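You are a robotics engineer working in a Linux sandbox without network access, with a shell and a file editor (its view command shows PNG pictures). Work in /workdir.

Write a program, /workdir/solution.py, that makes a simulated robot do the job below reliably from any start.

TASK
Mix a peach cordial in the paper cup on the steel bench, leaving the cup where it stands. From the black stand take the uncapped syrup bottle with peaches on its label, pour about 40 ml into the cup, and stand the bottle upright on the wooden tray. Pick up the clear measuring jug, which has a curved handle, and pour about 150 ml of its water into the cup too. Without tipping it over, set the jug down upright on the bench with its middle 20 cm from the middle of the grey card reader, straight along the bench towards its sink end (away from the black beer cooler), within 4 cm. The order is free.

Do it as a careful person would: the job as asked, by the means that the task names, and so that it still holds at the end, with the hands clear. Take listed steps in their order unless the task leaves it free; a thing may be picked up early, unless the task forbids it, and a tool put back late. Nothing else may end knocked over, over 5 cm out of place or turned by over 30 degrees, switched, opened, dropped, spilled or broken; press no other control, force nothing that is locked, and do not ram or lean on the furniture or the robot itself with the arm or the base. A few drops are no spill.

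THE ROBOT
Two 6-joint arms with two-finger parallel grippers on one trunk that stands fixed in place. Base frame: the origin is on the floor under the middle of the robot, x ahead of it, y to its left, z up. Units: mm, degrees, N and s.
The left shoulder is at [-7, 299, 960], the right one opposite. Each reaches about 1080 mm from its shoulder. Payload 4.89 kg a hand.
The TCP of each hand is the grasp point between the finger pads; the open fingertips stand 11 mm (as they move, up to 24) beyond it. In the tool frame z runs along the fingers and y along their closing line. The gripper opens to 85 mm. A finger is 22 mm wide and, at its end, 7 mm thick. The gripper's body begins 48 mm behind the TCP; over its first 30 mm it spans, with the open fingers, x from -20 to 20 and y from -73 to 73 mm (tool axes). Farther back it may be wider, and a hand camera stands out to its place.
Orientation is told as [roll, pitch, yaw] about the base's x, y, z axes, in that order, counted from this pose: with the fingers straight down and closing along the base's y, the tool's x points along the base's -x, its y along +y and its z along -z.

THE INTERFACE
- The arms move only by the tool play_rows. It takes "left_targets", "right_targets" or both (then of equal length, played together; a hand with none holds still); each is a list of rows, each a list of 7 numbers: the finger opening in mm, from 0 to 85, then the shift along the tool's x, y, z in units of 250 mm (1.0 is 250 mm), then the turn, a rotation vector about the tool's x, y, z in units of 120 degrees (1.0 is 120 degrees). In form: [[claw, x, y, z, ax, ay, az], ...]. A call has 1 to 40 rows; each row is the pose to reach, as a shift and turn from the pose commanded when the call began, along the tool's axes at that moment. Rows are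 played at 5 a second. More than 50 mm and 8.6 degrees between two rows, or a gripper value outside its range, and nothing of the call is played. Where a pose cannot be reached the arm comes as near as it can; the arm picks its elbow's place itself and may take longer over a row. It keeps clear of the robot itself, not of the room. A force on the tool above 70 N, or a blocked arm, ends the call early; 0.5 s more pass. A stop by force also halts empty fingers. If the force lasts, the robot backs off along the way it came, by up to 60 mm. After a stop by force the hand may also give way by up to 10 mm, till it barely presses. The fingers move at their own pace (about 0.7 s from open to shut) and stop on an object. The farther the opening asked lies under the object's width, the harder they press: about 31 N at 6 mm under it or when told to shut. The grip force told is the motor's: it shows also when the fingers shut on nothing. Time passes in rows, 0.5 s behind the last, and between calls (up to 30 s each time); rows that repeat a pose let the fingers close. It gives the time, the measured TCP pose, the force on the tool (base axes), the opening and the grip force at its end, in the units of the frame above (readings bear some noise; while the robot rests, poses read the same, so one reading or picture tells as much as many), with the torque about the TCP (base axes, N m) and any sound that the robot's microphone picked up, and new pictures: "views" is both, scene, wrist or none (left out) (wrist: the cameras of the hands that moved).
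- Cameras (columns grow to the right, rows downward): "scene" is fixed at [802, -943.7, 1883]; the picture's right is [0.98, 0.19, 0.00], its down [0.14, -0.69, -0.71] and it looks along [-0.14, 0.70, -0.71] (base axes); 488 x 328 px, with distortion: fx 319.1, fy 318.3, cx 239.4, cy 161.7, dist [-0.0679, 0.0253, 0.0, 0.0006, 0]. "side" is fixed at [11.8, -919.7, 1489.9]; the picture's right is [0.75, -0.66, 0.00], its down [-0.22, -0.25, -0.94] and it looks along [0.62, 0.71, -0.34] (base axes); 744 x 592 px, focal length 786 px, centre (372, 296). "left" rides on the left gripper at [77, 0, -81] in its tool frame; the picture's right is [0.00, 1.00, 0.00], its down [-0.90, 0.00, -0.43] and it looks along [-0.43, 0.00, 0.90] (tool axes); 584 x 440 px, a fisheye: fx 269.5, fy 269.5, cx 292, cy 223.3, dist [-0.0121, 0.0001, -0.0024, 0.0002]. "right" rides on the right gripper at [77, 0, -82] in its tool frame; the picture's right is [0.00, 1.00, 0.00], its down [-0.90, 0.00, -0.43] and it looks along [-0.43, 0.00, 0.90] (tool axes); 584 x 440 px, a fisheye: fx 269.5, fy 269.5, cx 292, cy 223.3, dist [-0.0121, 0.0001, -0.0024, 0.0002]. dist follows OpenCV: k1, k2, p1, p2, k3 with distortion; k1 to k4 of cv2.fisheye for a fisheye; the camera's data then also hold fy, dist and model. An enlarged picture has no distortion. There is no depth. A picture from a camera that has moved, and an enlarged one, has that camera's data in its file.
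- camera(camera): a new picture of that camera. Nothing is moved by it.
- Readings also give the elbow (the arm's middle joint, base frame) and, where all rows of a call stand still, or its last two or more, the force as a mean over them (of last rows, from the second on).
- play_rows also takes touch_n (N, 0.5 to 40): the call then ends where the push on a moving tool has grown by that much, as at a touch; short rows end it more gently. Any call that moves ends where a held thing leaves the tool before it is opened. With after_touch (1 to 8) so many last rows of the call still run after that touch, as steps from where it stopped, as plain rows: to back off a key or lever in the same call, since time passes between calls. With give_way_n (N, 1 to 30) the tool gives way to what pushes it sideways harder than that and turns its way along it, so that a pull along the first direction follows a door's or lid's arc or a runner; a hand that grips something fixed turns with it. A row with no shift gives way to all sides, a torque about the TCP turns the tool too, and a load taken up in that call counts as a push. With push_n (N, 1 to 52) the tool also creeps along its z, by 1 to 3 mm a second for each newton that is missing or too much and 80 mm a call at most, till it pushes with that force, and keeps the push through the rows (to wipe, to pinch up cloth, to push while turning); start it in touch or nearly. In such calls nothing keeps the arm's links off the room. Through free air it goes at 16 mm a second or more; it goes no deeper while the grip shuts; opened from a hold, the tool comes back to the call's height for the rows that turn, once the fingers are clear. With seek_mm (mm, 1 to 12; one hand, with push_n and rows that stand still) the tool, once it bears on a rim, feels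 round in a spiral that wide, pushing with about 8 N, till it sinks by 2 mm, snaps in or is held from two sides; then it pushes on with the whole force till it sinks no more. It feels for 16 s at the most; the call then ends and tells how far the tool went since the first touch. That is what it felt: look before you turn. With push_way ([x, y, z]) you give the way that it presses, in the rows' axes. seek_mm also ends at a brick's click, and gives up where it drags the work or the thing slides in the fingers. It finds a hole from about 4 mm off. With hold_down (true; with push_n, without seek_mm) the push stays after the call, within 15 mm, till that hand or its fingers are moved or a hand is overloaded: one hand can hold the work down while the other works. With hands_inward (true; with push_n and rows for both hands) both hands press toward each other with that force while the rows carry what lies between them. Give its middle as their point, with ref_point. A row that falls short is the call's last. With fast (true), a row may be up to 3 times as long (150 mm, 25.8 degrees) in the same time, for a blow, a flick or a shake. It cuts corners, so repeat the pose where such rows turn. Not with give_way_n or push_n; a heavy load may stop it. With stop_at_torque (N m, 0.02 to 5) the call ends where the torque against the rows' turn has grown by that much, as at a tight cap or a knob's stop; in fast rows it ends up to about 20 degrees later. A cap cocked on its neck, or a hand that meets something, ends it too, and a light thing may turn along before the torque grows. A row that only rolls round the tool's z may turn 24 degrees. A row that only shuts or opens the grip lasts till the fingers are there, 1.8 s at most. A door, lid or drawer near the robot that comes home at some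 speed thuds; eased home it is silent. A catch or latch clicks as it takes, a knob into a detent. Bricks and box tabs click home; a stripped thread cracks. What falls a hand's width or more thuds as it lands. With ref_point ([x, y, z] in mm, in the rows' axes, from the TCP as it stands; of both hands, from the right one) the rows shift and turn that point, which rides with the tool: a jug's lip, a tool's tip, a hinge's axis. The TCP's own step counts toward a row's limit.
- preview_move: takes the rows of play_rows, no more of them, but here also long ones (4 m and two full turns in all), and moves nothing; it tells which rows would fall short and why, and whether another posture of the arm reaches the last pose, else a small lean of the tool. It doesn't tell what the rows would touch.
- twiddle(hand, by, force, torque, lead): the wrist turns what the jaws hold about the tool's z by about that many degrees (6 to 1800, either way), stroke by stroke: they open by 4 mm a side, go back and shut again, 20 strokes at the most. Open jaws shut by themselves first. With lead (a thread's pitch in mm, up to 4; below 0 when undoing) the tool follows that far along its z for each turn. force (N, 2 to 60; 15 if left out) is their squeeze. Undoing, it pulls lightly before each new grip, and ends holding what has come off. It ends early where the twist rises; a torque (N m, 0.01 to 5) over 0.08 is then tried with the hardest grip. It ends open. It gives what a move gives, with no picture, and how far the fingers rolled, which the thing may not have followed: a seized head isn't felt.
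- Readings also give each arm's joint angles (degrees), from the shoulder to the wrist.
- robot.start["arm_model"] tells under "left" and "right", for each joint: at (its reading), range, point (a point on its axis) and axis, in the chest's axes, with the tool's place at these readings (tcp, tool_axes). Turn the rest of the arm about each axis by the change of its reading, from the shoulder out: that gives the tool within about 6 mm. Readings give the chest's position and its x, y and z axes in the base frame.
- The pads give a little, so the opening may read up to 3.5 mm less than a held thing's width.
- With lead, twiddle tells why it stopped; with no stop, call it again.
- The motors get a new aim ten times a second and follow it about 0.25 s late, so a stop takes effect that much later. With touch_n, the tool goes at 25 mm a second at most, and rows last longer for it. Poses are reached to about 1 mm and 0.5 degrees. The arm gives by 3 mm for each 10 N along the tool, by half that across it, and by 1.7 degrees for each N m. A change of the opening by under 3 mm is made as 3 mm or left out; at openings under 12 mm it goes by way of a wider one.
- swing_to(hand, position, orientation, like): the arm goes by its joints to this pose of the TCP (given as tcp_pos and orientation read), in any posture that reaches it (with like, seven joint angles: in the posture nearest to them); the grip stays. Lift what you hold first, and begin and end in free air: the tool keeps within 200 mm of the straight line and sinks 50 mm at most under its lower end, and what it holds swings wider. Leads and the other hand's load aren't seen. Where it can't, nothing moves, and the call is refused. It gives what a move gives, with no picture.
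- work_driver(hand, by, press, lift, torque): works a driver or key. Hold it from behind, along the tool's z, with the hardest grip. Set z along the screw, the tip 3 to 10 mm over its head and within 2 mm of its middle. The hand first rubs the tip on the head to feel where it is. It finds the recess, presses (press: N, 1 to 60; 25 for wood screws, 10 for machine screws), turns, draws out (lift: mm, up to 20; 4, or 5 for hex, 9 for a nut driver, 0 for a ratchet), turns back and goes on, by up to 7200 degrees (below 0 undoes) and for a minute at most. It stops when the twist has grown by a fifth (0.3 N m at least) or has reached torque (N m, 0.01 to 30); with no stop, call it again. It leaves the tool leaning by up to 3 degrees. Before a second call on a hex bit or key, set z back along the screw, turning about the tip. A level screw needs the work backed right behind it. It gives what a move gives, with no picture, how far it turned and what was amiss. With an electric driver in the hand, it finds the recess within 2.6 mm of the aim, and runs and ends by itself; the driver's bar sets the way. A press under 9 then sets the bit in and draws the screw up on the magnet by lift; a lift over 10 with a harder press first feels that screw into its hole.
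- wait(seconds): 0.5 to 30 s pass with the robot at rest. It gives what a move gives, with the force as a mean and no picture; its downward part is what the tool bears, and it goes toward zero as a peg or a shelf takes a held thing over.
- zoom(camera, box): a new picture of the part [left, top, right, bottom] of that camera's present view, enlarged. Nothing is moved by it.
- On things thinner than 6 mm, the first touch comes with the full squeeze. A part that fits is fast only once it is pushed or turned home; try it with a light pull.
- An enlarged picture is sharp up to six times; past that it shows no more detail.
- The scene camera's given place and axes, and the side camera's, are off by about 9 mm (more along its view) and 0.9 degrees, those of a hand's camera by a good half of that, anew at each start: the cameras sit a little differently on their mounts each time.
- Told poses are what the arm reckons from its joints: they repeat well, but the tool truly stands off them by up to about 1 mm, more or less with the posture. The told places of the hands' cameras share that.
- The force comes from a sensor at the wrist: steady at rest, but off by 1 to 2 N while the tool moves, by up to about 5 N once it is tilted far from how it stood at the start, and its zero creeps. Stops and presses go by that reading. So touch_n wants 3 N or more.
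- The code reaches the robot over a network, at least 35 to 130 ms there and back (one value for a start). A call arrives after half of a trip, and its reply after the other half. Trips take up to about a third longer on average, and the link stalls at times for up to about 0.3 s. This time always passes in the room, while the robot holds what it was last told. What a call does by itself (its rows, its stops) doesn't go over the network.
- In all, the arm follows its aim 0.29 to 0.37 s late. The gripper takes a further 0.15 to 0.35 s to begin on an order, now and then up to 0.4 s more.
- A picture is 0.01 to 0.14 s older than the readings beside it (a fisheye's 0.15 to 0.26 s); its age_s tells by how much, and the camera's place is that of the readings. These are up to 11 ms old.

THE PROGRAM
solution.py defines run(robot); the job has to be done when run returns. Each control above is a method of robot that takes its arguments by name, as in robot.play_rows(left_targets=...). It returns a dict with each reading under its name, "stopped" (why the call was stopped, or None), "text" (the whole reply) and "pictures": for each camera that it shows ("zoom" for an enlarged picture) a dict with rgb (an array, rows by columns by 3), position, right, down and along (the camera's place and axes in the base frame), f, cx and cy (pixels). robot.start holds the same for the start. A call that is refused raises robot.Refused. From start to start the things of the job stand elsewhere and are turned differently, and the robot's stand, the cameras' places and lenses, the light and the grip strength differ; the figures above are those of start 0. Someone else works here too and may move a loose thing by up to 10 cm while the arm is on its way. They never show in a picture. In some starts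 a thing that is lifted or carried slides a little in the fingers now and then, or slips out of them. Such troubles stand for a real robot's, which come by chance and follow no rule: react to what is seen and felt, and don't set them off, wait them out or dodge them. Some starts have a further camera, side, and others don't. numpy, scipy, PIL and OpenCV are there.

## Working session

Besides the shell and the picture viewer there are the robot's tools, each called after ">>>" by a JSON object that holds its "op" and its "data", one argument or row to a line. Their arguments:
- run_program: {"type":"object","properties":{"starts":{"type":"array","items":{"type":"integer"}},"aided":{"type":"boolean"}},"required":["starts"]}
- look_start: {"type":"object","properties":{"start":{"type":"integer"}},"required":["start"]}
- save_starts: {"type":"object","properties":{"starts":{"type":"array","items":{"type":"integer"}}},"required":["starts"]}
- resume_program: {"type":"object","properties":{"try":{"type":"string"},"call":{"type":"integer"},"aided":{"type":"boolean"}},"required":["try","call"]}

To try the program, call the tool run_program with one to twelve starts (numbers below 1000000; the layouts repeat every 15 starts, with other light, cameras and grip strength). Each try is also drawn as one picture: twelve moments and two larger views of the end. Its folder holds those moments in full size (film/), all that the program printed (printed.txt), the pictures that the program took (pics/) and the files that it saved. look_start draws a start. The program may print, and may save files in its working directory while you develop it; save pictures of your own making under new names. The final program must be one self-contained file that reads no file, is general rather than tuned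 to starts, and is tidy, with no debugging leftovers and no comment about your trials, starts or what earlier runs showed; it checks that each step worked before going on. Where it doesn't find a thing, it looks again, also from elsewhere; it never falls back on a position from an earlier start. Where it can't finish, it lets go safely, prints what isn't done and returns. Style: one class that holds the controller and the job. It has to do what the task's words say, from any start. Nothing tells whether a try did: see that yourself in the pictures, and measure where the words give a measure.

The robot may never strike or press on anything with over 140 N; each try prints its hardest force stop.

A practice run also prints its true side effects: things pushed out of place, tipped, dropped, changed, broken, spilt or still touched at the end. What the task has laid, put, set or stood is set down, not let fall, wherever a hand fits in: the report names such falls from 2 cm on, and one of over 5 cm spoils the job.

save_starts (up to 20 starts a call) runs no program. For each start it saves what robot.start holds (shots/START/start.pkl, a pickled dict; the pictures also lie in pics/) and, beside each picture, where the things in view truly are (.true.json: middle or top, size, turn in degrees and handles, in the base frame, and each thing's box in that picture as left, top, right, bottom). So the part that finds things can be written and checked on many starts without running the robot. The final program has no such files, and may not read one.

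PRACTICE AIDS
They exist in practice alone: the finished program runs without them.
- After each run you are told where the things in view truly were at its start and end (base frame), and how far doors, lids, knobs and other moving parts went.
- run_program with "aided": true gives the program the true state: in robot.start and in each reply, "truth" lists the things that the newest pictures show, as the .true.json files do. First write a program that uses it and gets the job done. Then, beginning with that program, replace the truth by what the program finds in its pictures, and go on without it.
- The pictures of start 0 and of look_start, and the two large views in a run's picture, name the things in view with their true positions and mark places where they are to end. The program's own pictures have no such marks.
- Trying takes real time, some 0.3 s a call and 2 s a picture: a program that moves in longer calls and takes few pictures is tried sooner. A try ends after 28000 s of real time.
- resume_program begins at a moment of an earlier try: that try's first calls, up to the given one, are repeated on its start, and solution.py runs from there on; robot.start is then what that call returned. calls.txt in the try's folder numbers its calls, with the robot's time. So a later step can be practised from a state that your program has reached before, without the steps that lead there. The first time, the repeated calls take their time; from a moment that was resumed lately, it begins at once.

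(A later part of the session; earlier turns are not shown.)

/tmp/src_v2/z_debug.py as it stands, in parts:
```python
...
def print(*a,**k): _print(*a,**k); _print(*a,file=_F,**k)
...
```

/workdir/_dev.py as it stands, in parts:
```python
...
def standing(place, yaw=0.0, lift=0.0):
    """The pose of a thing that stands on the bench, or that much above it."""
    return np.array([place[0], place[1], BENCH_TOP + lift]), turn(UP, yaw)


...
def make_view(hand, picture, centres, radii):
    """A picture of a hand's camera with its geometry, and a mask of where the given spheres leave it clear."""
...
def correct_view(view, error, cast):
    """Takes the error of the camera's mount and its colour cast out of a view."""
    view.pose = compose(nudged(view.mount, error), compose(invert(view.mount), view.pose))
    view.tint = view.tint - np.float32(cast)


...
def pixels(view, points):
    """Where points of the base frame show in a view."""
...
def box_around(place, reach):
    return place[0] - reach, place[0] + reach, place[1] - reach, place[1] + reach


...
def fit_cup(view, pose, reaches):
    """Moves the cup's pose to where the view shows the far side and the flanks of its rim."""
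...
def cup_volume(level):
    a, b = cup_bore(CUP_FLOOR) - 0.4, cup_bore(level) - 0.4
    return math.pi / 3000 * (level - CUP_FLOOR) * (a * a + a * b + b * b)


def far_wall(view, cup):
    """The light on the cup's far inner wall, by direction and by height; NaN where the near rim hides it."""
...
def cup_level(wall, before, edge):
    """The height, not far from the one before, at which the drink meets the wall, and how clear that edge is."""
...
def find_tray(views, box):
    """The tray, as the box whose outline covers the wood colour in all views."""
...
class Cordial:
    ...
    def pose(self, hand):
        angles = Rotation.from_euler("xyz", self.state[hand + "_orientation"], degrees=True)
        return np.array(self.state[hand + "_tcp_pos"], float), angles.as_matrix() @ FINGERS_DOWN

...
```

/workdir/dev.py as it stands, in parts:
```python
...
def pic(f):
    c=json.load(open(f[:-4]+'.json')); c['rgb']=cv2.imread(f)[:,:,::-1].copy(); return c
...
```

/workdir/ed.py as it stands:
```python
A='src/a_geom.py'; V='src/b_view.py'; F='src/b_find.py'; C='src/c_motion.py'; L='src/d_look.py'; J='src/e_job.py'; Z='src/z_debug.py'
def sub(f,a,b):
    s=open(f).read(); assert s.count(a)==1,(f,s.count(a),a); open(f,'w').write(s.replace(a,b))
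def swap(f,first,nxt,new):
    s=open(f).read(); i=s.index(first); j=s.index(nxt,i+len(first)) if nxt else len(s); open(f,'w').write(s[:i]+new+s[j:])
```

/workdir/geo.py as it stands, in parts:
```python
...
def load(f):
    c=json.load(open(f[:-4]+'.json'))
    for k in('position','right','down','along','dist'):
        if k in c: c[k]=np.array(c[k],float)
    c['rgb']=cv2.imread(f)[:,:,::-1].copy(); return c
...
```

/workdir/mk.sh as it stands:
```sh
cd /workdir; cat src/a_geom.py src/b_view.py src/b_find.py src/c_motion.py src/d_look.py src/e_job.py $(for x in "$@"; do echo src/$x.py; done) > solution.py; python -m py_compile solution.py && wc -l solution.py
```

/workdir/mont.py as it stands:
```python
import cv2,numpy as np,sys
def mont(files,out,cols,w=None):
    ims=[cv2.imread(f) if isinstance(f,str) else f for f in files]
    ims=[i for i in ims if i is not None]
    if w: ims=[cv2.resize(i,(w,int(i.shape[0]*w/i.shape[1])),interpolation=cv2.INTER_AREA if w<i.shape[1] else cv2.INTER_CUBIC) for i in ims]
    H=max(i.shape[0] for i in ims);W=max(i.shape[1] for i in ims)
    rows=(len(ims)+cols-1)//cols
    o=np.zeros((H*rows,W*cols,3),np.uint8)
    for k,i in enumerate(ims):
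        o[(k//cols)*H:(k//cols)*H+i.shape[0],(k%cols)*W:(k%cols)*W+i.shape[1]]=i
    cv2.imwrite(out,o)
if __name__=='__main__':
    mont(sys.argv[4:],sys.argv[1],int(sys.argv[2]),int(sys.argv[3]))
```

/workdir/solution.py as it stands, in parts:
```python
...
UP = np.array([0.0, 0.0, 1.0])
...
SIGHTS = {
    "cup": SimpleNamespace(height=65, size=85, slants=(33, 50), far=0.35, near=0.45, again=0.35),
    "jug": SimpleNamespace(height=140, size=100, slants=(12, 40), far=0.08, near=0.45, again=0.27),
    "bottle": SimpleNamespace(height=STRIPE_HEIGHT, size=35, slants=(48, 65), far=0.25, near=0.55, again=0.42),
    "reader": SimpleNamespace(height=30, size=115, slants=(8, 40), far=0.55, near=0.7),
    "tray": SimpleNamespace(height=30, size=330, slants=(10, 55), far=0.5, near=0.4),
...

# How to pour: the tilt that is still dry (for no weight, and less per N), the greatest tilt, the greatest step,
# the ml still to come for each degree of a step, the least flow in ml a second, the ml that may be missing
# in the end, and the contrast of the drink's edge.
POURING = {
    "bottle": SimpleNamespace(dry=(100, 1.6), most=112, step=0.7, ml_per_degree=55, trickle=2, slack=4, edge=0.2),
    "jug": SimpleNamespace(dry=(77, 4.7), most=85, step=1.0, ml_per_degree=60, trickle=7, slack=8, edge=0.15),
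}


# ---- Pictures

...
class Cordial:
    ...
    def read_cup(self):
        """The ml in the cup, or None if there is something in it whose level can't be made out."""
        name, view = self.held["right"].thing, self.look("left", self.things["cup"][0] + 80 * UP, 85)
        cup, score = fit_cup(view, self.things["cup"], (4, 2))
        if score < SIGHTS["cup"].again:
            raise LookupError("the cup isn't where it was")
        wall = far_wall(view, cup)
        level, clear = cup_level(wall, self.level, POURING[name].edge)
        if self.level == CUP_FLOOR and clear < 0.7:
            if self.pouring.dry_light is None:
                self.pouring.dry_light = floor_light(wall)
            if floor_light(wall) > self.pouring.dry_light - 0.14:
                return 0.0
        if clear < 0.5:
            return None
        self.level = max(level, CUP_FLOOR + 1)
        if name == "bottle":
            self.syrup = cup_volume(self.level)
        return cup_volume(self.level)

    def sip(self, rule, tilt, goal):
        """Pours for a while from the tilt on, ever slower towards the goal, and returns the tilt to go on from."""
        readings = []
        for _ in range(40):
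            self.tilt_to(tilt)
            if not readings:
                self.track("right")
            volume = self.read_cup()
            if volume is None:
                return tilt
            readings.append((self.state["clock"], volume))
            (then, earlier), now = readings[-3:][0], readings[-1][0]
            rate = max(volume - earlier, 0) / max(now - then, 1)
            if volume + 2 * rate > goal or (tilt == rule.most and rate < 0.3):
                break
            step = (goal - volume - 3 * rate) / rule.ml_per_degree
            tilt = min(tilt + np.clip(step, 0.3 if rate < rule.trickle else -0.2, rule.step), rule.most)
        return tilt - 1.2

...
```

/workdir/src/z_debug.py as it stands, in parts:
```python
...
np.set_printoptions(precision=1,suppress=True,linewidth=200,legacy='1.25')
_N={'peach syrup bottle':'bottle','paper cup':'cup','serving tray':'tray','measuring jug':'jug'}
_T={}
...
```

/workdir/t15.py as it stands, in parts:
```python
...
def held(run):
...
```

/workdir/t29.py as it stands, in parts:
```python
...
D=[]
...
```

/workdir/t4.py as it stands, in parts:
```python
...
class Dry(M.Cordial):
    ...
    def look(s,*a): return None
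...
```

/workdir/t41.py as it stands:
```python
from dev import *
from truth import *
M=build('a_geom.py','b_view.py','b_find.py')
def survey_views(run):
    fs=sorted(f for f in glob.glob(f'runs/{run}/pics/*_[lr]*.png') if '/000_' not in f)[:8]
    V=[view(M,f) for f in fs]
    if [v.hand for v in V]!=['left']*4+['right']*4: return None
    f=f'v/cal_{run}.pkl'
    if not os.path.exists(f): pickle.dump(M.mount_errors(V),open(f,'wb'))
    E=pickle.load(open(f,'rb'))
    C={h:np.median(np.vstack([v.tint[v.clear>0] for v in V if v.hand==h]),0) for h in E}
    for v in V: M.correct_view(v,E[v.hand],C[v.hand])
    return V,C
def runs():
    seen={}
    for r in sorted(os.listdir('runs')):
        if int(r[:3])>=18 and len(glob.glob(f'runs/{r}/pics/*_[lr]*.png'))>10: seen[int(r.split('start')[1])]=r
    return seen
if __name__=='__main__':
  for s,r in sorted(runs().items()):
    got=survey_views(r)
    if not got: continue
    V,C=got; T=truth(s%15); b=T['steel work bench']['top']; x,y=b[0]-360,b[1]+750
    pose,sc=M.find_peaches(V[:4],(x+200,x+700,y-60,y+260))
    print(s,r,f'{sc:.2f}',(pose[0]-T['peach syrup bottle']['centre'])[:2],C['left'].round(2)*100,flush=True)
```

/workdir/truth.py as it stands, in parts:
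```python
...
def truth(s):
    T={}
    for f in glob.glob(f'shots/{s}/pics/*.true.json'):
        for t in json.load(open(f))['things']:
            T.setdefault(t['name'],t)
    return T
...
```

View /workdir/v/a.png

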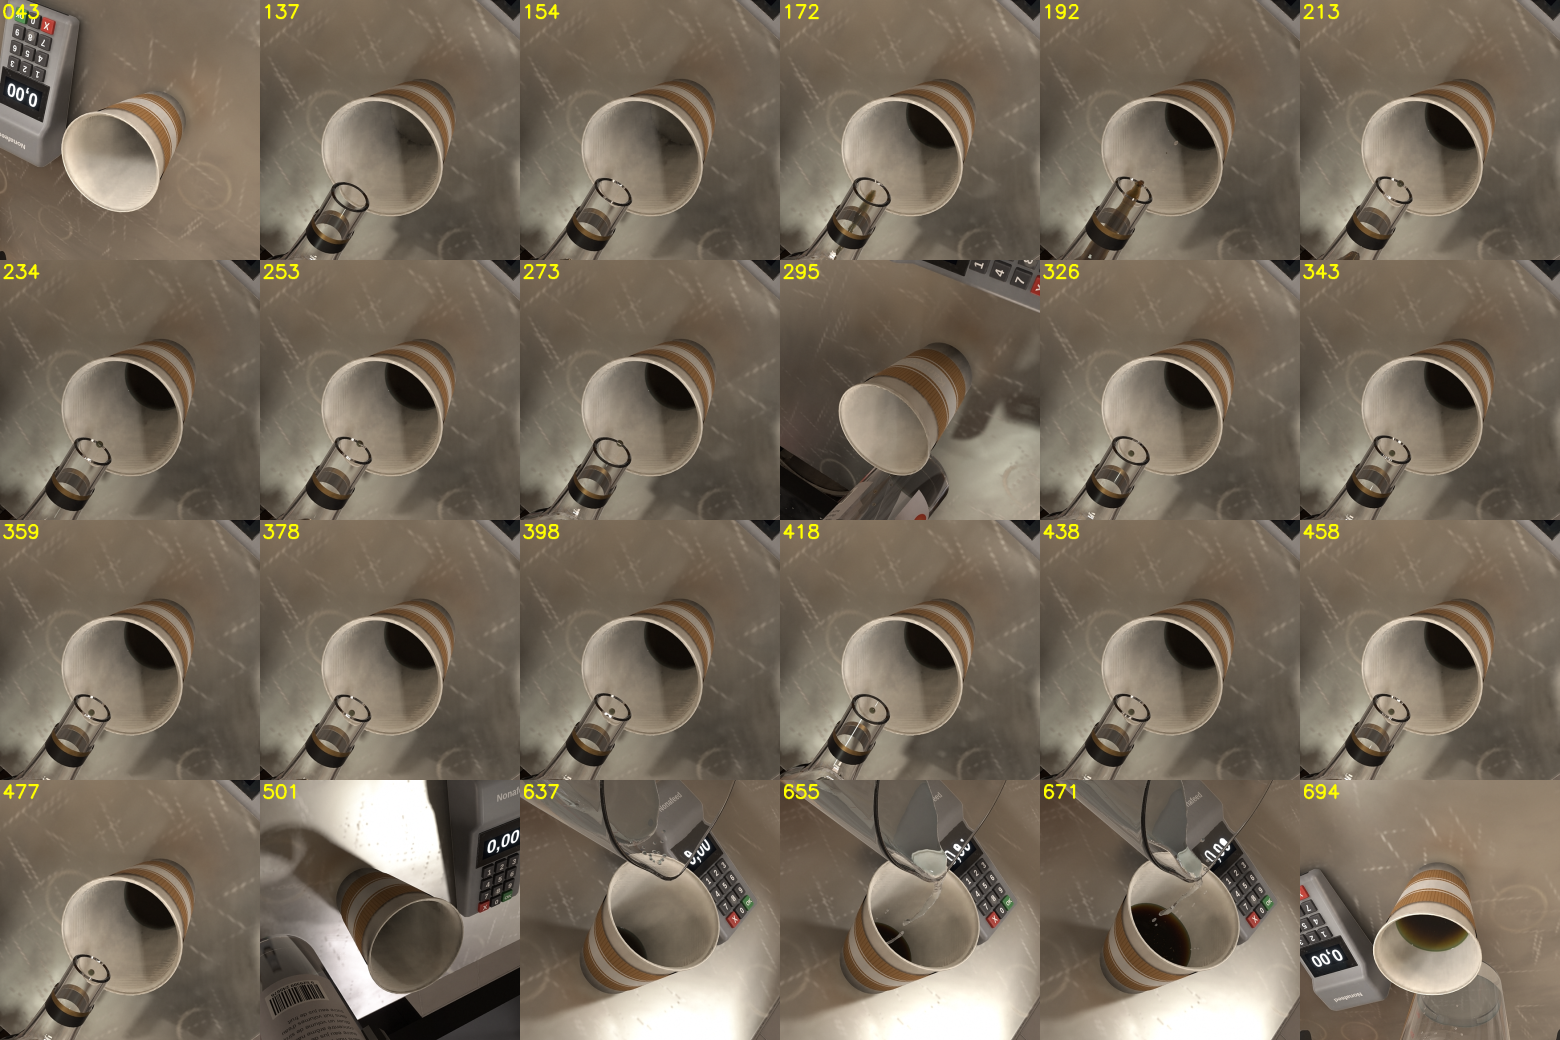

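```bash
cd /workdir && cat dev.py | head -40; cat > t53.py <<'E'
from t41 import *
import json
run,cx,cy,lo,hi,edge=sys.argv[1],float(sys.argv[2]),float(sys.argv[3]),int(sys.argv[4]),int(sys.argv[5]),float(sys.argv[6])
V,C=survey_views(run); E=pickle.load(open(f'v/cal_{run}.pkl','rb'))
level=float(sys.argv[7]) if len(sys.argv)>7 else M.CUP_FLOOR
cup=M.standing((cx,cy)); out=[]; walls=[]
for f in sorted(glob.glob(f'runs/{run}/pics/*_zoom.png')):
    n=int(f.split('/')[-1].split('_')[0])
    if not lo<=n<=hi: continue
    v=M.make_view('left',pic(f),np.zeros((1,3)),np.zeros(1))
    if np.abs(M.pixels(v,cup[0]+80*M.UP)-292).max()>60: continue
    c,sc=M.fit_cup(v,cup,(8,4,2))
    wall=M.far_wall(v,c); l,clear=M.cup_level(wall,level,edge)
    out.append(f'{n}:{M.cup_volume(l):.0f}({clear*100:.0f})'); walls.append((n,wall))
    if clear>0.7 or (clear>0.5 and level>M.CUP_FLOOR): level=max(l,M.CUP_FLOOR+1)
print(' '.join(out))
pickle.dump(walls,open('/tmp/walls.pkl','wb'))
E
python t53.py 037_start27182 573 78 131 520 0.2
```

```text
import glob,json,cv2,numpy as np,importlib,subprocess,sys,pickle,os
np.set_printoptions(precision=1,suppress=True,linewidth=200)
def build(*parts):
    src=''.join(open('src/'+p).read() for p in parts)
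    open('_dev.py','w').write(src); import _dev; return _dev
def pic(f):
    c=json.load(open(f[:-4]+'.json')); c['rgb']=cv2.imread(f)[:,:,::-1].copy(); return c
def view(M,f,hand=None,opening=85,mount=None):
    p=pic(f); L=M.make_lens(p); mount=mount or L.pose; tool=M.compose(mount,M.invert((M.CAMERA_PLACE,M.CAMERA_AXES)))
    own=np.vstack([M.finger_spheres(opening),[(12,s*(opening/4+14),-50,21) for s in(-1,1)],M.HAND_SPHERES[:1]])
    v=M.make_view(hand or ('left' if 'left' in f else 'right'),p,tool[0]+own[:,:3]@tool[1].T,own[:,3]+1); v.mount=mount; return v
def views(M,run,pat='*_[lr]*',hand=None,opening=85):
    return [view(M,f,hand,opening) for f in sorted(glob.glob(f'runs/{run}/pics/{pat}.png'))]
def grid(x0,x1,y0,y1,z,st):
    X,Y=np.meshgrid(np.arange(x0,x1,st),np.arange(y0,y1,st),indexing='ij'); return np.stack([X,Y,np.full_like(X,z)],-1).astype(float)
def save(f,im): cv2.imwrite(f,np.clip(im,0,255).astype(np.uint8)[...,::-1] if im.ndim==3 else np.clip(im,0,255).astype(np.uint8))
S8=[3,4,6,7,8,9,10,13]
def calibrated(M,s):
    V=views(M,f'011_start{s}'); f=f'v/cal{s}.pkl'
    if not os.path.exists(f): pickle.dump(M.mount_errors(V),open(f,'wb'))
    E=pickle.load(open(f,'rb'))
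    C={h:np.median(np.vstack([v.tint[v.clear>0] for v in V if v.hand==h]),0) for h in E}
    for v in V: M.correct_view(v,E[v.hand],C[v.hand])
    return V
131:17(40) 134:14(34) 137:17(36) 140:17(36) 142:18(37) 144:17(37) 146:18(35) 148:18(37) 150:17(35) 152:16(35) 154:17(36) 156:17(36) 158:17(35) 160:19(35) 162:19(30) 165:19(30) 167:19(96) 169:28(96) 172:35(94) 175:36(93) 177:38(93) 179:42(93) 183:40(94) 186:42(93) 188:41(92) 190:42(93) 192:44(93) 195:42(94) 198:44(93) 200:43(93) 203:43(93) 205:43(94) 207:45(94) 210:42(94) 213:44(93) 215:44(93) 218:42(94) 222:42(94) 224:42(94) 226:43(93) 228:43(93) 231:41(94) 234:43(94) 236:42(93) 238:42(94) 240:43(93) 244:41(94) 247:42(94) 249:42(94) 251:42(94) 253:42(94) 255:43(93) 258:41(94) 261:43(94) 263:43(93) 265:42(93) 267:43(93) 270:43(93) 273:41(94) 276:42(94) 278:42(94) 280:42(94) 282:43(94) 284:43(93) 286:43(93) 288:44(93) 295:133(0) 301:129(9) 312:42(92) 315:41(94) 318:42(94) 320:42(94) 322:42(94) 324:42(94) 326:42(94) 328:41(94) 330:42(94) 332:42(94) 334:43(94) 337:43(94) 339:43(94) 341:43(94) 343:42(94) 345:42(94) 347:43(94) 349:43(94) 351:43(94) 353:43(94) 355:43(94) 357:43(94) 359:43(94) 361:43(94) 363:43(94) 366:41(94) 369:44(94) 372:44(94) 374:43(94) 376:43(94) 378:43(94) 381:41(94) 384:43(94) 386:43(94) 389:41(94) 392:43(94) 394:43(94) 396:43(94) 398:43(94) 400:43(94) 404:41(94) 407:43(94) 409:43(94) 411:43(94) 413:42(94) 415:43(94) 418:41(94) 421:43(94) 423:42(94) 425:43(94) 428:41(94) 432:42(94) 434:43(94) 436:43(94) 438:42(94) 440:43(94) 442:44(94) 445:41(94) 448:43(94) 450:43(94) 453:41(94) 456:42(94) 458:43(94) 460:43(94) 462:43(94) 464:43(94) 467:44(94) 470:41(94) 473:43(94) 475:42(94) 477:43(94) 479:43(94) 481:43(94) 483:44(94) 485:43(94) 487:43(94) 489:43(94) 496:0(0) 501:80(21) 512:42(87) 515:44(92)
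```

```bash
cd /workdir && python - <<'E'
from ed import *
sub('t53.py',"    if np.abs(M.pixels","    v.mount=v.pose; M.correct_view(v,E['left'],C['left'])\n    if np.abs(M.pixels")
sub('t53.py',"print(' '.join(out))","print(' '.join(out)); print(E['left'],c[0])")
E
python t53.py 037_start27182 573 78 131 520 0.2 | cut -c1-2500; python t53.py 037_start27182 573 78 600 690 0.15 15; python - <<'E'
import cv2
from mont import mont
ims=[cv2.imread(f'/workdir/runs/037_start27182/pics/{n}_zoom.png') for n in ('154','244','515','631')]
ims=[cv2.convertScaleAbs(i[130:500,100:470],alpha=1.8) for i in ims]
mont(ims,'/workdir/v/a.png',4,400)
E
```

```text
131:11(40) 134:7(34) 137:11(36) 140:11(36) 142:11(37) 144:11(37) 146:12(35) 148:12(36) 150:12(35) 152:12(34) 154:12(36) 156:12(36) 158:12(35) 160:12(35) 162:13(30) 165:15(30) 167:14(96) 169:23(96) 172:29(94) 175:31(93) 177:34(93) 179:38(95) 183:34(94) 186:37(94) 188:36(92) 190:36(94) 192:40(93) 195:35(94) 198:40(94) 200:39(94) 203:38(94) 205:37(94) 207:40(94) 210:35(95) 213:40(94) 215:41(94) 218:36(95) 222:38(94) 224:37(94) 226:38(94) 228:39(94) 231:35(94) 234:37(94) 236:38(94) 238:38(94) 240:39(94) 244:36(95) 247:38(94) 249:38(94) 251:37(94) 253:38(94) 255:39(94) 258:36(95) 261:38(94) 263:38(94) 265:37(94) 267:38(94) 270:41(93) 273:36(94) 276:38(94) 278:39(94) 280:37(94) 282:38(94) 284:39(94) 286:38(94) 288:39(94) 295:128(0) 301:125(3) 312:36(93) 315:35(95) 318:36(95) 320:36(95) 322:36(95) 324:36(95) 326:36(95) 328:36(95) 330:37(95) 332:37(95) 334:37(95) 337:37(95) 339:37(95) 341:37(94) 343:37(95) 345:37(95) 347:37(94) 349:38(95) 351:37(94) 353:40(94) 355:39(94) 357:39(95) 359:40(94) 361:38(94) 363:40(94) 366:36(95) 369:38(95) 372:38(95) 374:38(95) 376:39(94) 378:39(95) 381:35(95) 384:38(95) 386:38(94) 389:35(94) 392:38(94) 394:39(95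) 396:38(95) 398:39(95) 400:41(94) 404:35(94) 407:37(94) 409:38(94) 411:39(94) 413:39(94) 415:40(94) 418:36(95) 421:39(95) 423:37(94) 425:39(95) 428:35(94) 432:39(94) 434:38(95) 436:38(94) 438:37(94) 440:38(94) 442:40(94) 445:36(95) 448:37(95) 450:39(95) 453:35(94) 456:37(95) 458:37(94) 460:39(95) 462:39(94) 464:38(94) 467:39(94) 470:35(94) 473:38(94) 475:38(95) 477:38(95) 479:38(94) 481:38(94) 483:38(95) 485:38(95) 487:39(94) 489:40(94) 496:0(0) 501:91(20) 512:37(92) 515:39(92)
[-0.8 -2.1 -6.5  0.5  0.2  0.2] [572.5  77.6 900. ]
631:37(98) 634:37(98) 637:36(98) 639:36(98) 641:36(98) 643:36(98) 645:29(90) 647:61(26) 650:47(98) 653:50(98) 655:56(95) 657:67(95) 659:81(93) 661:97(91) 663:113(97) 665:128(96) 667:142(96) 669:153(94) 671:160(94) 673:167(99) 675:171(98) 677:175(99) 679:177(98) 681:181(98) 684:183(98) 687:187(96)
[-0.8 -2.1 -6.5  0.5  0.2  0.2] [572.7  75.9 900. ]
```

View /workdir/v/a.png

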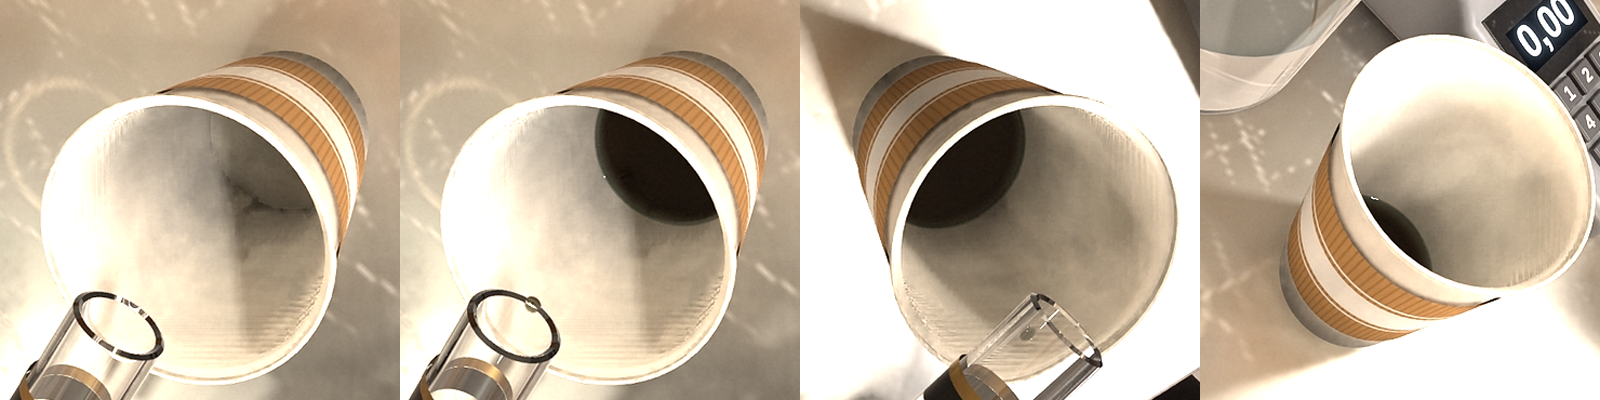

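```bash
cd /workdir && cat > t54.py <<'E'
from t41 import *
run,cx,cy,lo,hi,edge=sys.argv[1],float(sys.argv[2]),float(sys.argv[3]),int(sys.argv[4]),int(sys.argv[5]),float(sys.argv[6])
V,C=survey_views(run); E=pickle.load(open(f'v/cal_{run}.pkl','rb'))
level=float(sys.argv[7]); cup=M.standing((cx,cy)); first=None
for f in sorted(glob.glob(f'runs/{run}/pics/*_zoom.png')):
    n=int(f.split('/')[-1].split('_')[0])
    if not lo<=n<=hi: continue
    v=M.make_view('left',pic(f),np.zeros((1,3)),np.zeros(1)); v.mount=v.pose; M.correct_view(v,E['left'],C['left'])
    if np.abs(M.pixels(v,cup[0]+80*M.UP)-292).max()>60: continue
    if first is None: first=M.fit_cup(v,cup,(8,4,2))[0]
    c,sc=M.fit_cup(v,first,(4,2))
    a=M.cup_level(M.far_wall(v,c),level,edge); b=M.cup_level(M.far_wall(v,first),level,edge)
    print(n,np.round(c[0]-first[0],2)[:2].tolist(),f'{sc:.2f} refit {M.cup_volume(a[0]):.1f} fixed {M.cup_volume(b[0]):.1f}',v.pose[0].round(1),v.centre)
E
python t54.py 037_start27182 573 78 131 260 0.2 14 | awk 'NR<4 || NR>18'
```

```text
131 [-0.01, -0.01] 0.96 refit 13.2 fixed 13.1 [ 575.3 -104.8 1313.1] [327.8 390.3]
134 [0.14, 0.37] 0.92 refit 13.9 fixed 12.6 [ 575.3 -104.7 1313. ] [346.9 380. ]
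137 [0.28, 0.12] 0.89 refit 13.9 fixed 13.8 [ 575.3 -104.7 1313. ] [346.9 380. ]
172 [0.35, 0.06] 0.90 refit 28.6 fixed 29.1 [ 575.3 -104.7 1313. ] [346.9 380. ]
175 [0.41, -0.69] 0.85 refit 31.4 fixed 28.7 [ 575.3 -104.8 1313. ] [346.9 380. ]
177 [0.36, -0.77] 0.84 refit 33.5 fixed 30.5 [ 575.3 -104.7 1313. ] [346.9 380. ]
179 [0.37, -1.03] 0.75 refit 37.7 fixed 33.6 [ 575.3 -104.7 1313.1] [346.9 380. ]
183 [0.29, 0.16] 0.86 refit 34.5 fixed 35.3 [ 575.3 -104.7 1313. ] [346.9 380. ]
186 [0.4, -0.48] 0.87 refit 36.6 fixed 35.1 [ 575.3 -104.7 1313. ] [346.9 380. ]
188 [0.42, -0.46] 0.85 refit 36.0 fixed 34.5 [ 575.3 -104.7 1313. ] [346.9 380. ]
190 [0.39, -0.43] 0.84 refit 36.4 fixed 35.1 [ 575.3 -104.7 1313. ] [346.9 380. ]
192 [0.3, -1.17] 0.75 refit 40.2 fixed 35.7 [ 575.3 -104.7 1313. ] [346.9 380. ]
195 [0.25, 0.33] 0.84 refit 35.4 fixed 36.8 [ 575.3 -104.7 1313.1] [346.9 380. ]
198 [0.42, -0.75] 0.86 refit 39.3 fixed 36.5 [ 575.3 -104.7 1313. ] [346.9 380. ]
200 [0.37, -0.97] 0.80 refit 39.9 fixed 36.2 [ 575.3 -104.7 1313. ] [346.9 380. ]
203 [0.42, -0.31] 0.85 refit 37.4 fixed 36.4 [ 575.3 -104.7 1313. ] [346.9 380. ]
205 [0.42, -0.25] 0.87 refit 37.1 fixed 36.4 [ 575.3 -104.7 1313. ] [346.9 380. ]
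207 [0.36, -1.09] 0.76 refit 40.7 fixed 36.4 [ 575.3 -104.7 1313.1] [346.9 380. ]
210 [0.26, 0.26] 0.84 refit 35.3 fixed 36.3 [ 575.3 -104.7 1313. ] [346.9 380. ]
213 [0.37, -0.83] 0.82 refit 39.7 fixed 36.5 [ 575.3 -104.7 1313.1] [346.9 380. ]
215 [0.32, -1.04] 0.82 refit 40.5 fixed 36.4 [ 575.3 -104.7 1313. ] [346.9 380. ]
218 [0.29, 0.29] 0.89 refit 35.4 fixed 36.7 [ 575.3 -104.7 1313.1] [346.9 380. ]
222 [0.44, -0.53] 0.87 refit 37.8 fixed 35.9 [ 575.3 -104.8 1313. ] [346.9 380. ]
224 [0.41, -0.55] 0.87 refit 38.2 fixed 36.4 [ 575.3 -104.7 1313. ] [346.9 380. ]
226 [0.44, -0.62] 0.85 refit 38.7 fixed 36.5 [ 575.3 -104.7 1313.1] [346.9 380. ]
228 [0.35, -0.88] 0.82 refit 39.7 fixed 36.4 [ 575.3 -104.7 1313. ] [346.9 380. ]
231 [0.25, 0.26] 0.78 refit 35.6 fixed 36.7 [ 575.3 -104.7 1313.1] [346.9 380. ]
234 [0.44, -0.31] 0.87 refit 37.0 fixed 36.2 [ 575.3 -104.7 1313. ] [346.9 380. ]
236 [0.47, -0.36] 0.84 refit 38.2 fixed 36.9 [ 575.3 -104.7 1313.1] [346.9 380. ]
238 [0.44, -0.5] 0.87 refit 38.3 fixed 36.6 [ 575.3 -104.7 1313.1] [346.9 380. ]
240 [0.39, -0.79] 0.86 refit 39.2 fixed 36.3 [ 575.3 -104.7 1313. ] [346.9 380. ]
244 [0.29, 0.22] 0.84 refit 35.5 fixed 36.4 [ 575.3 -104.7 1313. ] [346.9 380. ]
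247 [0.37, -0.47] 0.90 refit 37.6 fixed 36.0 [ 575.2 -104.8 1313.1] [346.9 380. ]
249 [0.46, -0.47] 0.90 refit 37.8 fixed 36.2 [ 575.3 -104.7 1313. ] [346.9 380. ]
251 [0.44, -0.33] 0.90 refit 37.4 fixed 36.3 [ 575.3 -104.7 1313. ] [346.9 380. ]
253 [0.4, -0.31] 0.87 refit 37.9 fixed 36.8 [ 575.2 -104.7 1313.1] [346.9 380. ]
255 [0.4, -0.62] 0.84 refit 39.0 fixed 36.6 [ 575.3 -104.7 1313. ] [346.9 380. ]
258 [0.28, 0.35] 0.77 refit 35.3 fixed 36.7 [ 575.3 -104.7 1313.1] [346.9 380. ]
```

```bash
cd /workdir && cat > t55.py <<'E'
from t41 import *
import json
R=[r for r in sorted(os.listdir('runs')) if r[:3] in('032','036','037')][int(sys.argv[1])::2]
for run in R:
    s=int(run.split('start')[1]); got=survey_views(run)
    if not got: print(run,'-'); continue
    V,C=got; E=pickle.load(open(f'v/cal_{run}.pkl','rb')); cup=M.standing(truth(s%15)['paper cup']['centre'])
    seqs=[]
    for f in sorted(glob.glob(f'runs/{run}/pics/*_zoom.png')):
        p=np.array(json.load(open(f[:-4]+'.json'))['position'])
        if seqs and np.linalg.norm(p-seqs[-1][0])<1.5: seqs[-1][1].append(f)
        else: seqs.append((p,[f]))
    o=f'{s:7d}'; level=M.CUP_FLOOR
    for p,fs in seqs:
        if len(fs)<7: continue
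        edge=0.2 if level<10 or '|' not in o else 0.15
        first=None; A=[];B=[];D=[]
        for f in fs:
            v=M.make_view('left',pic(f),np.zeros((1,3)),np.zeros(1)); v.mount=v.pose; M.correct_view(v,E['left'],C['left'])
            if first is None: first,s0=M.fit_cup(v,cup,(8,4,2)); continue
            c,sc=M.fit_cup(v,first,(4,2))
            a=M.cup_level(M.far_wall(v,c),level,edge); b=M.cup_level(M.far_wall(v,first),level,edge); D.append(np.linalg.norm(c[0]-first[0]))
            if a[1]>0.7 or (a[1]>0.5 and level>M.CUP_FLOOR): level=max(a[0],M.CUP_FLOOR+1); A.append(M.cup_volume(a[0])); B.append(M.cup_volume(b[0]))
        if A: o+=f' | s0 {s0:.2f} d {D[0]:.1f}/{max(D):.1f} first {A[0]:.0f}/{B[0]:.0f} last {A[-1]:.0f}/{B[-1]:.0f} spread {np.ptp(np.array(A)-B):.1f}'
    print(o,flush=True)
E
(timeout 560 python t55.py 0 > /tmp/a.txt 2>&1 & timeout 560 python t55.py 1 > /tmp/b.txt 2>&1; wait); sort -n /tmp/a.txt /tmp/b.txt
```

```text
    128 | s0 0.86 d 0.4/0.4 first 8/9 last 38/37 spread 1.7 | s0 0.89 d 0.6/0.6 first 31/33 last 184/186 spread 1.4
    129 | s0 1.00 d 0.1/0.3 first 9/9 last 41/41 spread 0.4 | s0 0.97 d 0.5/0.7 first 39/40 last 192/194 spread 2.4
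    130 | s0 0.96 d 0.3/0.3 first 11/12 last 39/40 spread 0.7 | s0 0.94 d 0.4/0.4 first 35/36 last 182/183 spread 1.2
    131 | s0 1.00 d 0.1/0.2 first 6/6 last 40/39 spread 0.8 | s0 1.00 d 1.0/1.2 first 40/43 last 186/190 spread 2.1
    132 | s0 0.95 d 0.1/0.4 first 11/10 last 40/40 spread 0.9 | s0 0.92 d 0.2/0.3 first 46/47 last 189/190 spread 1.2
    133 | s0 0.97 d 0.3/0.3 first 5/6 last 41/42 spread 0.7 | s0 0.95 d 0.1/0.3 first 42/42 last 189/190 spread 2.2
    134 | s0 0.86 d 0.5/0.9 first 16/14 last 44/42 spread 2.0 | s0 0.92 d 0.6/0.7 first 43/43 last 193/193 spread 2.0
    135 | s0 0.95 d 0.1/0.2 first 9/9 last 40/40 spread 0.5 | s0 1.00 d 0.3/0.5 first 44/43 last 187/186 spread 1.1
    136 | s0 1.00 d 0.2/0.2 first 12/12 last 38/38 spread 0.2 | s0 0.90 d 0.4/0.5 first 40/41 last 188/188 spread 1.7
    137 | s0 0.96 d 0.3/1.0 first 11/9 last 39/39 spread 4.1 | s0 0.75 d 0.2/0.5 first 37/37 last 188/188 spread 1.8
    138 | s0 1.00 d 0.5/0.7 first 10/7 last 38/35 spread 0.7 | s0 1.00 d 0.5/0.8 first 36/38 last 185/189 spread 2.3
    139 | s0 0.95 d 0.2/1.4 first 19/14 last 39/37 spread 2.0 | s0 1.00 d 0.1/0.4 first 39/39 last 184/185 spread 1.7
    140 | s0 1.00 d 0.1/0.3 first 12/12 last 40/39 spread 1.0 | s0 0.90 d 1.1/1.9 first 41/38 last 188/182 spread 3.5
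    141 | s0 0.99 d 0.1/0.5 first 7/7 last 41/39 spread 0.9 | s0 0.87 d 0.4/0.4 first 41/41 last 191/191 spread 1.9
    142 | s0 0.99 d 0.5/0.5 first 8/9 last 41/42 spread 0.6 | s0 0.99 d 0.8/0.9 first 45/42 last 186/185 spread 1.9
    143 | s0 0.99 d 0.9/0.9 first 10/8 last 36/36 spread 0.4 | s0 0.99 d 0.3/0.4 first 33/32 last 182/183 spread 1.7
    144 | s0 1.00 d 0.3/0.4 first 8/8 last 42/41 spread 0.9 | s0 1.00 d 0.2/0.3 first 40/41 last 194/195 spread 1.2
    145 | s0 1.00 d 0.2/0.2 first 8/9 last 43/42 spread 1.4 | s0 0.91 d 0.1/0.2 first 39/38 last 190/191 spread 1.4
    146 | s0 1.00 d 0.2/0.3 first 15/15 last 40/40 spread 1.0 | s0 1.00 d 0.9/1.1 first 41/43 last 186/190 spread 2.7
    147 | s0 0.99 d 0.2/0.3 first 15/15 last 40/40 spread 0.8 | s0 0.99 d 0.1/0.3 first 42/42 last 188/189 spread 1.0
    148 | s0 0.99 d 0.5/0.7 first 10/11 last 36/38 spread 0.6 | s0 0.95 d 1.1/1.1 first 39/43 last 185/187 spread 3.7
    149 | s0 0.90 d 0.5/1.1 first 9/6 last 38/33 spread 1.2 | s0 0.94 d 0.2/0.4 first 36/35 last 182/182 spread 1.8
   5010 | s0 0.89 d 0.2/0.4 first 1/1 last 43/43 spread 0.6 | s0 0.97 d 0.0/0.3 first 48/48 last 189/189 spread 1.4
  12346 | s0 1.00 d 0.3/0.3 first 9/9 last 47/47 spread 0.9 | s0 0.99 d 0.1/0.2 first 49/49 last 194/195 spread 1.1
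  27182 | s0 0.97 d 0.4/1.3 first 14/9 last 40/37 spread 6.6 | s0 0.91 d 0.4/1.0 first 35/36 last 39/37 spread 5.6 | s0 0.92 d 0.1/0.5 first 37/37 last 187/188 spread 1.7
  31418 | s0 0.77 d 0.3/0.4 first 9/9 last 37/36 spread 0.6 | s0 0.78 d 0.1/0.6 first 33/33 last 185/187 spread 2.0
  77779 | s0 1.00 d 0.3/0.7 first 17/15 last 41/38 spread 0.9 | s0 1.00 d 0.1/0.4 first 39/39 last 188/189 spread 1.3
  99995 | s0 1.00 d 0.1/0.3 first 3/3 last 41/40 spread 0.5 | s0 0.96 d 0.9/1.3 first 43/43 last 186/183 spread 4.4
 250011 | s0 0.97 d 0.4/0.4 first 9/9 last 40/40 spread 0.8 | s0 0.91 d 1.1/1.1 first 40/36 last 186/184 spread 1.7
 404047 | s0 0.90 d 0.4/0.4 first 12/13 last 39/41 spread 0.8 | s0 0.85 d 1.4/1.4 first 46/41 last 186/184 spread 4.0
 612353 | s0 0.81 d 0.7/0.7 first 10/10 last 38/38 spread 0.9 | s0 0.85 d 0.5/0.6 first 35/35 last 187/188 spread 2.0
 777774 | s0 1.00 d 0.2/0.4 first 9/9 last 38/37 spread 0.6 | s0 1.00 d 0.4/0.8 first 37/38 last 182/185 spread 2.3
 888895 | s0 1.00 d 0.2/0.3 first 7/7 last 43/42 spread 1.3 | s0 0.92 d 0.1/0.4 first 38/38 last 186/187 spread 1.8
 999986 | s0 1.00 d 0.2/0.2 first 6/6 last 40/41 spread 0.5 | s0 1.00 d 0.9/1.1 first 41/44 last 187/192 spread 2.6
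```

```bash
cd /workdir && python t53.py 037_start12346 690 108 130 260 0.2; python t53.py 037_start5010 699 121 120 260 0.2; python t53.py 037_start612353 433 -50 215 400 0.15 15; grep -n "" runs/037_start12346/calls.txt | sed -n 160,215p | awk '{printf "%s %s %s; ",$1,$2,$4}'
```

```text
143:28(28) 147:0(0) 160:12(36) 163:16(32) 166:17(32) 169:16(33) 171:16(31) 173:15(32) 175:16(32) 177:17(32) 179:16(32) 181:16(33) 183:15(32) 185:16(32) 187:16(33) 189:16(32) 191:56(26) 195:9(67) 198:6(64) 200:9(75) 202:15(90) 204:20(88) 206:27(92) 208:29(93) 210:33(95) 212:34(96) 214:37(94) 217:40(96) 220:47(86) 228:50(69)
[ 0.2  1.5 -3.2 -0.5  0.1  0.3] [691.3 108.9 900. ]
121:0(0) 126:51(57) 140:11(55) 143:11(41) 146:-2(37) 149:11(42) 151:6(41) 153:4(37) 155:6(37) 157:9(39) 159:8(40) 161:26(39) 163:-2(38) 165:19(43) 167:20(45) 169:20(44) 172:24(38) 174:1(91) 176:10(93) 178:17(96) 180:24(95) 182:28(99) 184:31(96) 186:35(96) 189:43(94) 198:47(92)
[-0.  -0.7  1.7 -0.3  0.3  0.5] [699.3 124.  900. ]
268:83(25) 273:87(27) 300:36(60) 303:36(53) 309:77(29) 314:67(26) 324:35(71) 327:34(67) 331:35(64) 333:35(69) 335:35(56) 337:34(65) 339:58(31) 342:40(94) 345:40(73) 347:45(95) 349:57(98) 351:71(95) 353:87(87) 355:106(91) 357:124(85) 359:143(97) 361:151(97) 363:156(95) 365:159(99) 367:167(98) 369:173(99) 371:177(98) 373:182(97) 377:187(97) 385:188(96)
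[ 2.  -2.2 -5.   0.4 -0.4 -0.2] [432.1 -49.7 900. ]
160:160 263.3 zoom; 161:161 264.7 play_rows; 162:162 267.3 wait; 163:163 267.4 zoom; 164:164 268.8 play_rows; 165:165 268.9 camera; 166:166 269.4 zoom; 167:167 270.3 play_rows; 168:168 270.4 zoom; 169:169 271.4 play_rows; 170:170 271.5 zoom; 171:171 272.5 play_rows; 172:172 272.6 zoom; 173:173 273.6 play_rows; 174:174 273.7 zoom; 175:175 274.6 play_rows; 176:176 274.8 zoom; 177:177 275.7 play_rows; 178:178 275.8 zoom; 179:179 276.8 play_rows; 180:180 276.9 zoom; 181:181 277.9 play_rows; 182:182 278.0 zoom; 183:183 279.0 play_rows; 184:184 279.1 zoom; 185:185 280.5 play_rows; 186:186 283.1 wait; 187:187 283.3 zoom; 188:188 288.9 play_rows; 189:189 290.8 wait; 190:190 290.9 camera; 191:191 296.5 play_rows; 192:192 301.8 play_rows; 193:193 302.9 wait; 194:194 303.0 zoom; 195:195 309.1 play_rows; 196:196 310.3 wait; 197:197 310.4 zoom; 198:198 315.7 play_rows; 199:199 317.3 wait; 200:200 317.4 camera; 201:201 323.1 play_rows; 202:202 324.7 wait; 203:203 324.8 camera; 204:204 330.9 play_rows; 205:205 332.5 wait; 206:206 332.6 camera; 207:207 338.7 play_rows; 208:208 340.4 wait; 209:209 340.5 camera; 210:210 346.5 play_rows; 211:211 348.1 wait; 212:212 348.3 camera; 213:213 354.0 play_rows; 214:214 355.7 wait; 215:215 355.8 camera; 
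```

```bash
cd /workdir && cat > t56.py <<'E'
from t41 import *
from mont import mont
run=sys.argv[1]; s=int(run.split('start')[1]); T=truth(s%15)['serving tray']; true=np.array(T['top'],float)
V,C=survey_views(run); E=pickle.load(open(f'v/cal_{run}.pkl','rb')); ims=[]
for f in sorted(glob.glob(f'runs/{run}/pics/*_*.png')):
    n=int(f.split('/')[-1].split('_')[0])
    if n<int(sys.argv[2]) or 'scene' in f or 'side' in f: continue
    v=M.make_view('left',pic(f),np.zeros((1,3)),np.zeros(1))
    if np.linalg.norm(M.pixels(v,true+21*M.UP)-v.size/2)>75 or np.linalg.norm(v.pose[0]-true)<380: continue
    v.mount=v.pose; M.correct_view(v,E['left'],C['left'])
    p,sc=M.find_tray([v],M.box_around(true,15)); im=cv2.imread(f)
    if p is not None:
        x,y=M.TRAY_HALF; c=np.array([(a*x,b*y,50) for a,b in((1,1),(1,-1),(-1,-1),(-1,1))])
        cv2.polylines(im,[np.int32(M.pixels(v,p[0]+c@p[1].T))],True,(255,0,0),2)
        cv2.putText(im,f'{n} {sc:.2f} {(p[0]-true)[:2].round()}',(5,30),0,1,(0,255,255),2)
    ims.append(im)
mont(ims,'v/a.png',4,380)
E
python t56.py 037_start27182 500
```

```text
(no output)
```

View /workdir/v/a.png

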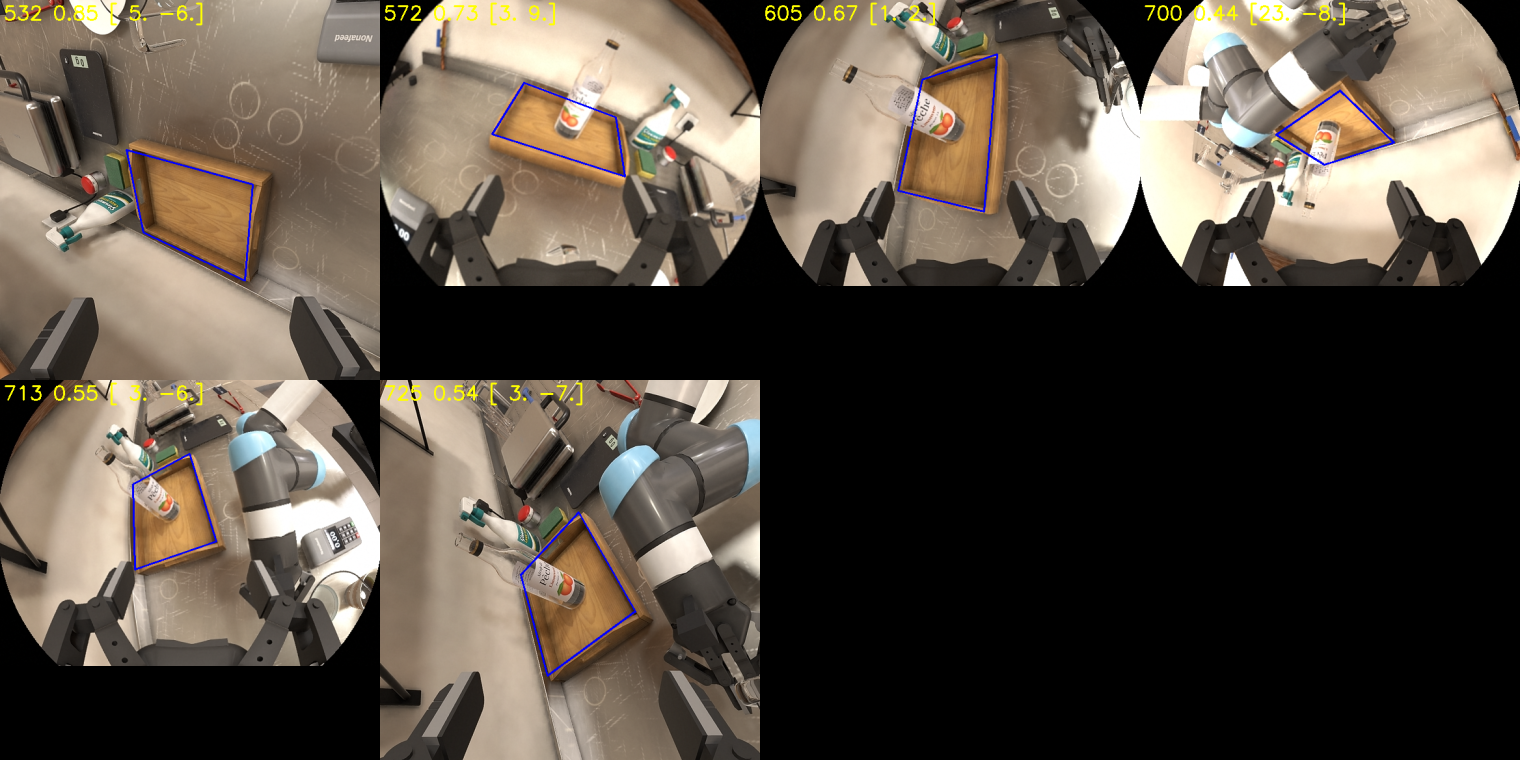

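```bash
cd /workdir && python - <<'E'
from ed import *
sub(J,'''        name, view = self.held["right"].thing, self.look("left", self.things["cup"][0] + 80 * UP, 85)
        cup, score = fit_cup(view, self.things["cup"], (4, 2))
        if score < SIGHTS["cup"].again:
''','''        name, cup = self.held["right"].thing, self.things["cup"]
        view = self.look("left", cup[0] + 80 * UP, 85)
        fitted, score = fit_cup(view, cup, (4, 2))
        if score < SIGHTS["cup"].again or np.linalg.norm(fitted[0] - cup[0]) > 3.5:
''')
sub(J,"if volume + 2 * rate > goal or","if volume + rule.run_on * rate > goal or")
swap(A,"# How to pour:",None,'''# How to pour: the tilt that is still dry (for no weight, and less per N), the greatest tilt, the greatest step,
# the ml still to come for each degree of a step, the least flow in ml a second, the seconds for which a flow
# runs on, the ml that may be missing in the end, and the contrast of the drink's edge.
POURING = {
    "bottle": SimpleNamespace(dry=(100, 1.6), most=112, step=0.7, ml_per_degree=55, trickle=2, run_on=2.5,
                              slack=3, edge=0.2),
    "jug": SimpleNamespace(dry=(77, 4.7), most=85, step=1.0, ml_per_degree=60, trickle=7, run_on=1.5,
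                           slack=8, edge=0.15),
}
''')
E
sh mk.sh && diff v/solution_v2.py solution.py; awk 'length>120' solution.py | wc -l; cp solution.py v/solution_v3.py; timeout 400 python t4.py 0 8 2>&1 | tail -2 | cut -c1-200
```

```text
1878 solution.py
483,484c483,484
< # the ml still to come for each degree of a step, the least flow in ml a second, the ml that may be missing
< # in the end, and the contrast of the drink's edge.
---
> # the ml still to come for each degree of a step, the least flow in ml a second, the seconds for which a flow
> # runs on, the ml that may be missing in the end, and the contrast of the drink's edge.
486,487c486,489
<     "bottle": SimpleNamespace(dry=(100, 1.6), most=112, step=0.7, ml_per_degree=55, trickle=2, slack=4, edge=0.2),
<     "jug": SimpleNamespace(dry=(77, 4.7), most=85, step=1.0, ml_per_degree=60, trickle=7, slack=8, edge=0.15),
---
>     "bottle": SimpleNamespace(dry=(100, 1.6), most=112, step=0.7, ml_per_degree=55, trickle=2, run_on=2.5,
>                               slack=3, edge=0.2),
>     "jug": SimpleNamespace(dry=(77, 4.7), most=85, step=1.0, ml_per_degree=60, trickle=7, run_on=1.5,
>                            slack=8, edge=0.15),
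1703,1705c1705,1708
<         name, view = self.held["right"].thing, self.look("left", self.things["cup"][0] + 80 * UP, 85)
<         cup, score = fit_cup(view, self.things["cup"], (4, 2))
<         if score < SIGHTS["cup"].again:
---
>         name, cup = self.held["right"].thing, self.things["cup"]
>         view = self.look("left", cup[0] + 80 * UP, 85)
>         fitted, score = fit_cup(view, cup, (4, 2))
>         if score < SIGHTS["cup"].again or np.linalg.norm(fitted[0] - cup[0]) > 3.5:
1734c1737
<             if volume + 2 * rate > goal or (tilt == rule.most and rate < 0.3):
---
>             if volume + rule.run_on * rate > goal or (tilt == rule.most and rate < 0.3):
0
Done: 50 ml of syrup and 171 ml of water.
    906 rows 23 s carry24z30 | saw reader | put bottle [765.  70.] 0 room 132 | carry19z30 | saw cup | saw reader | way 160,-90 | carry38z90 | saw cup | saw jug | saw tray | put bottle [ 925. -469.] 3
```

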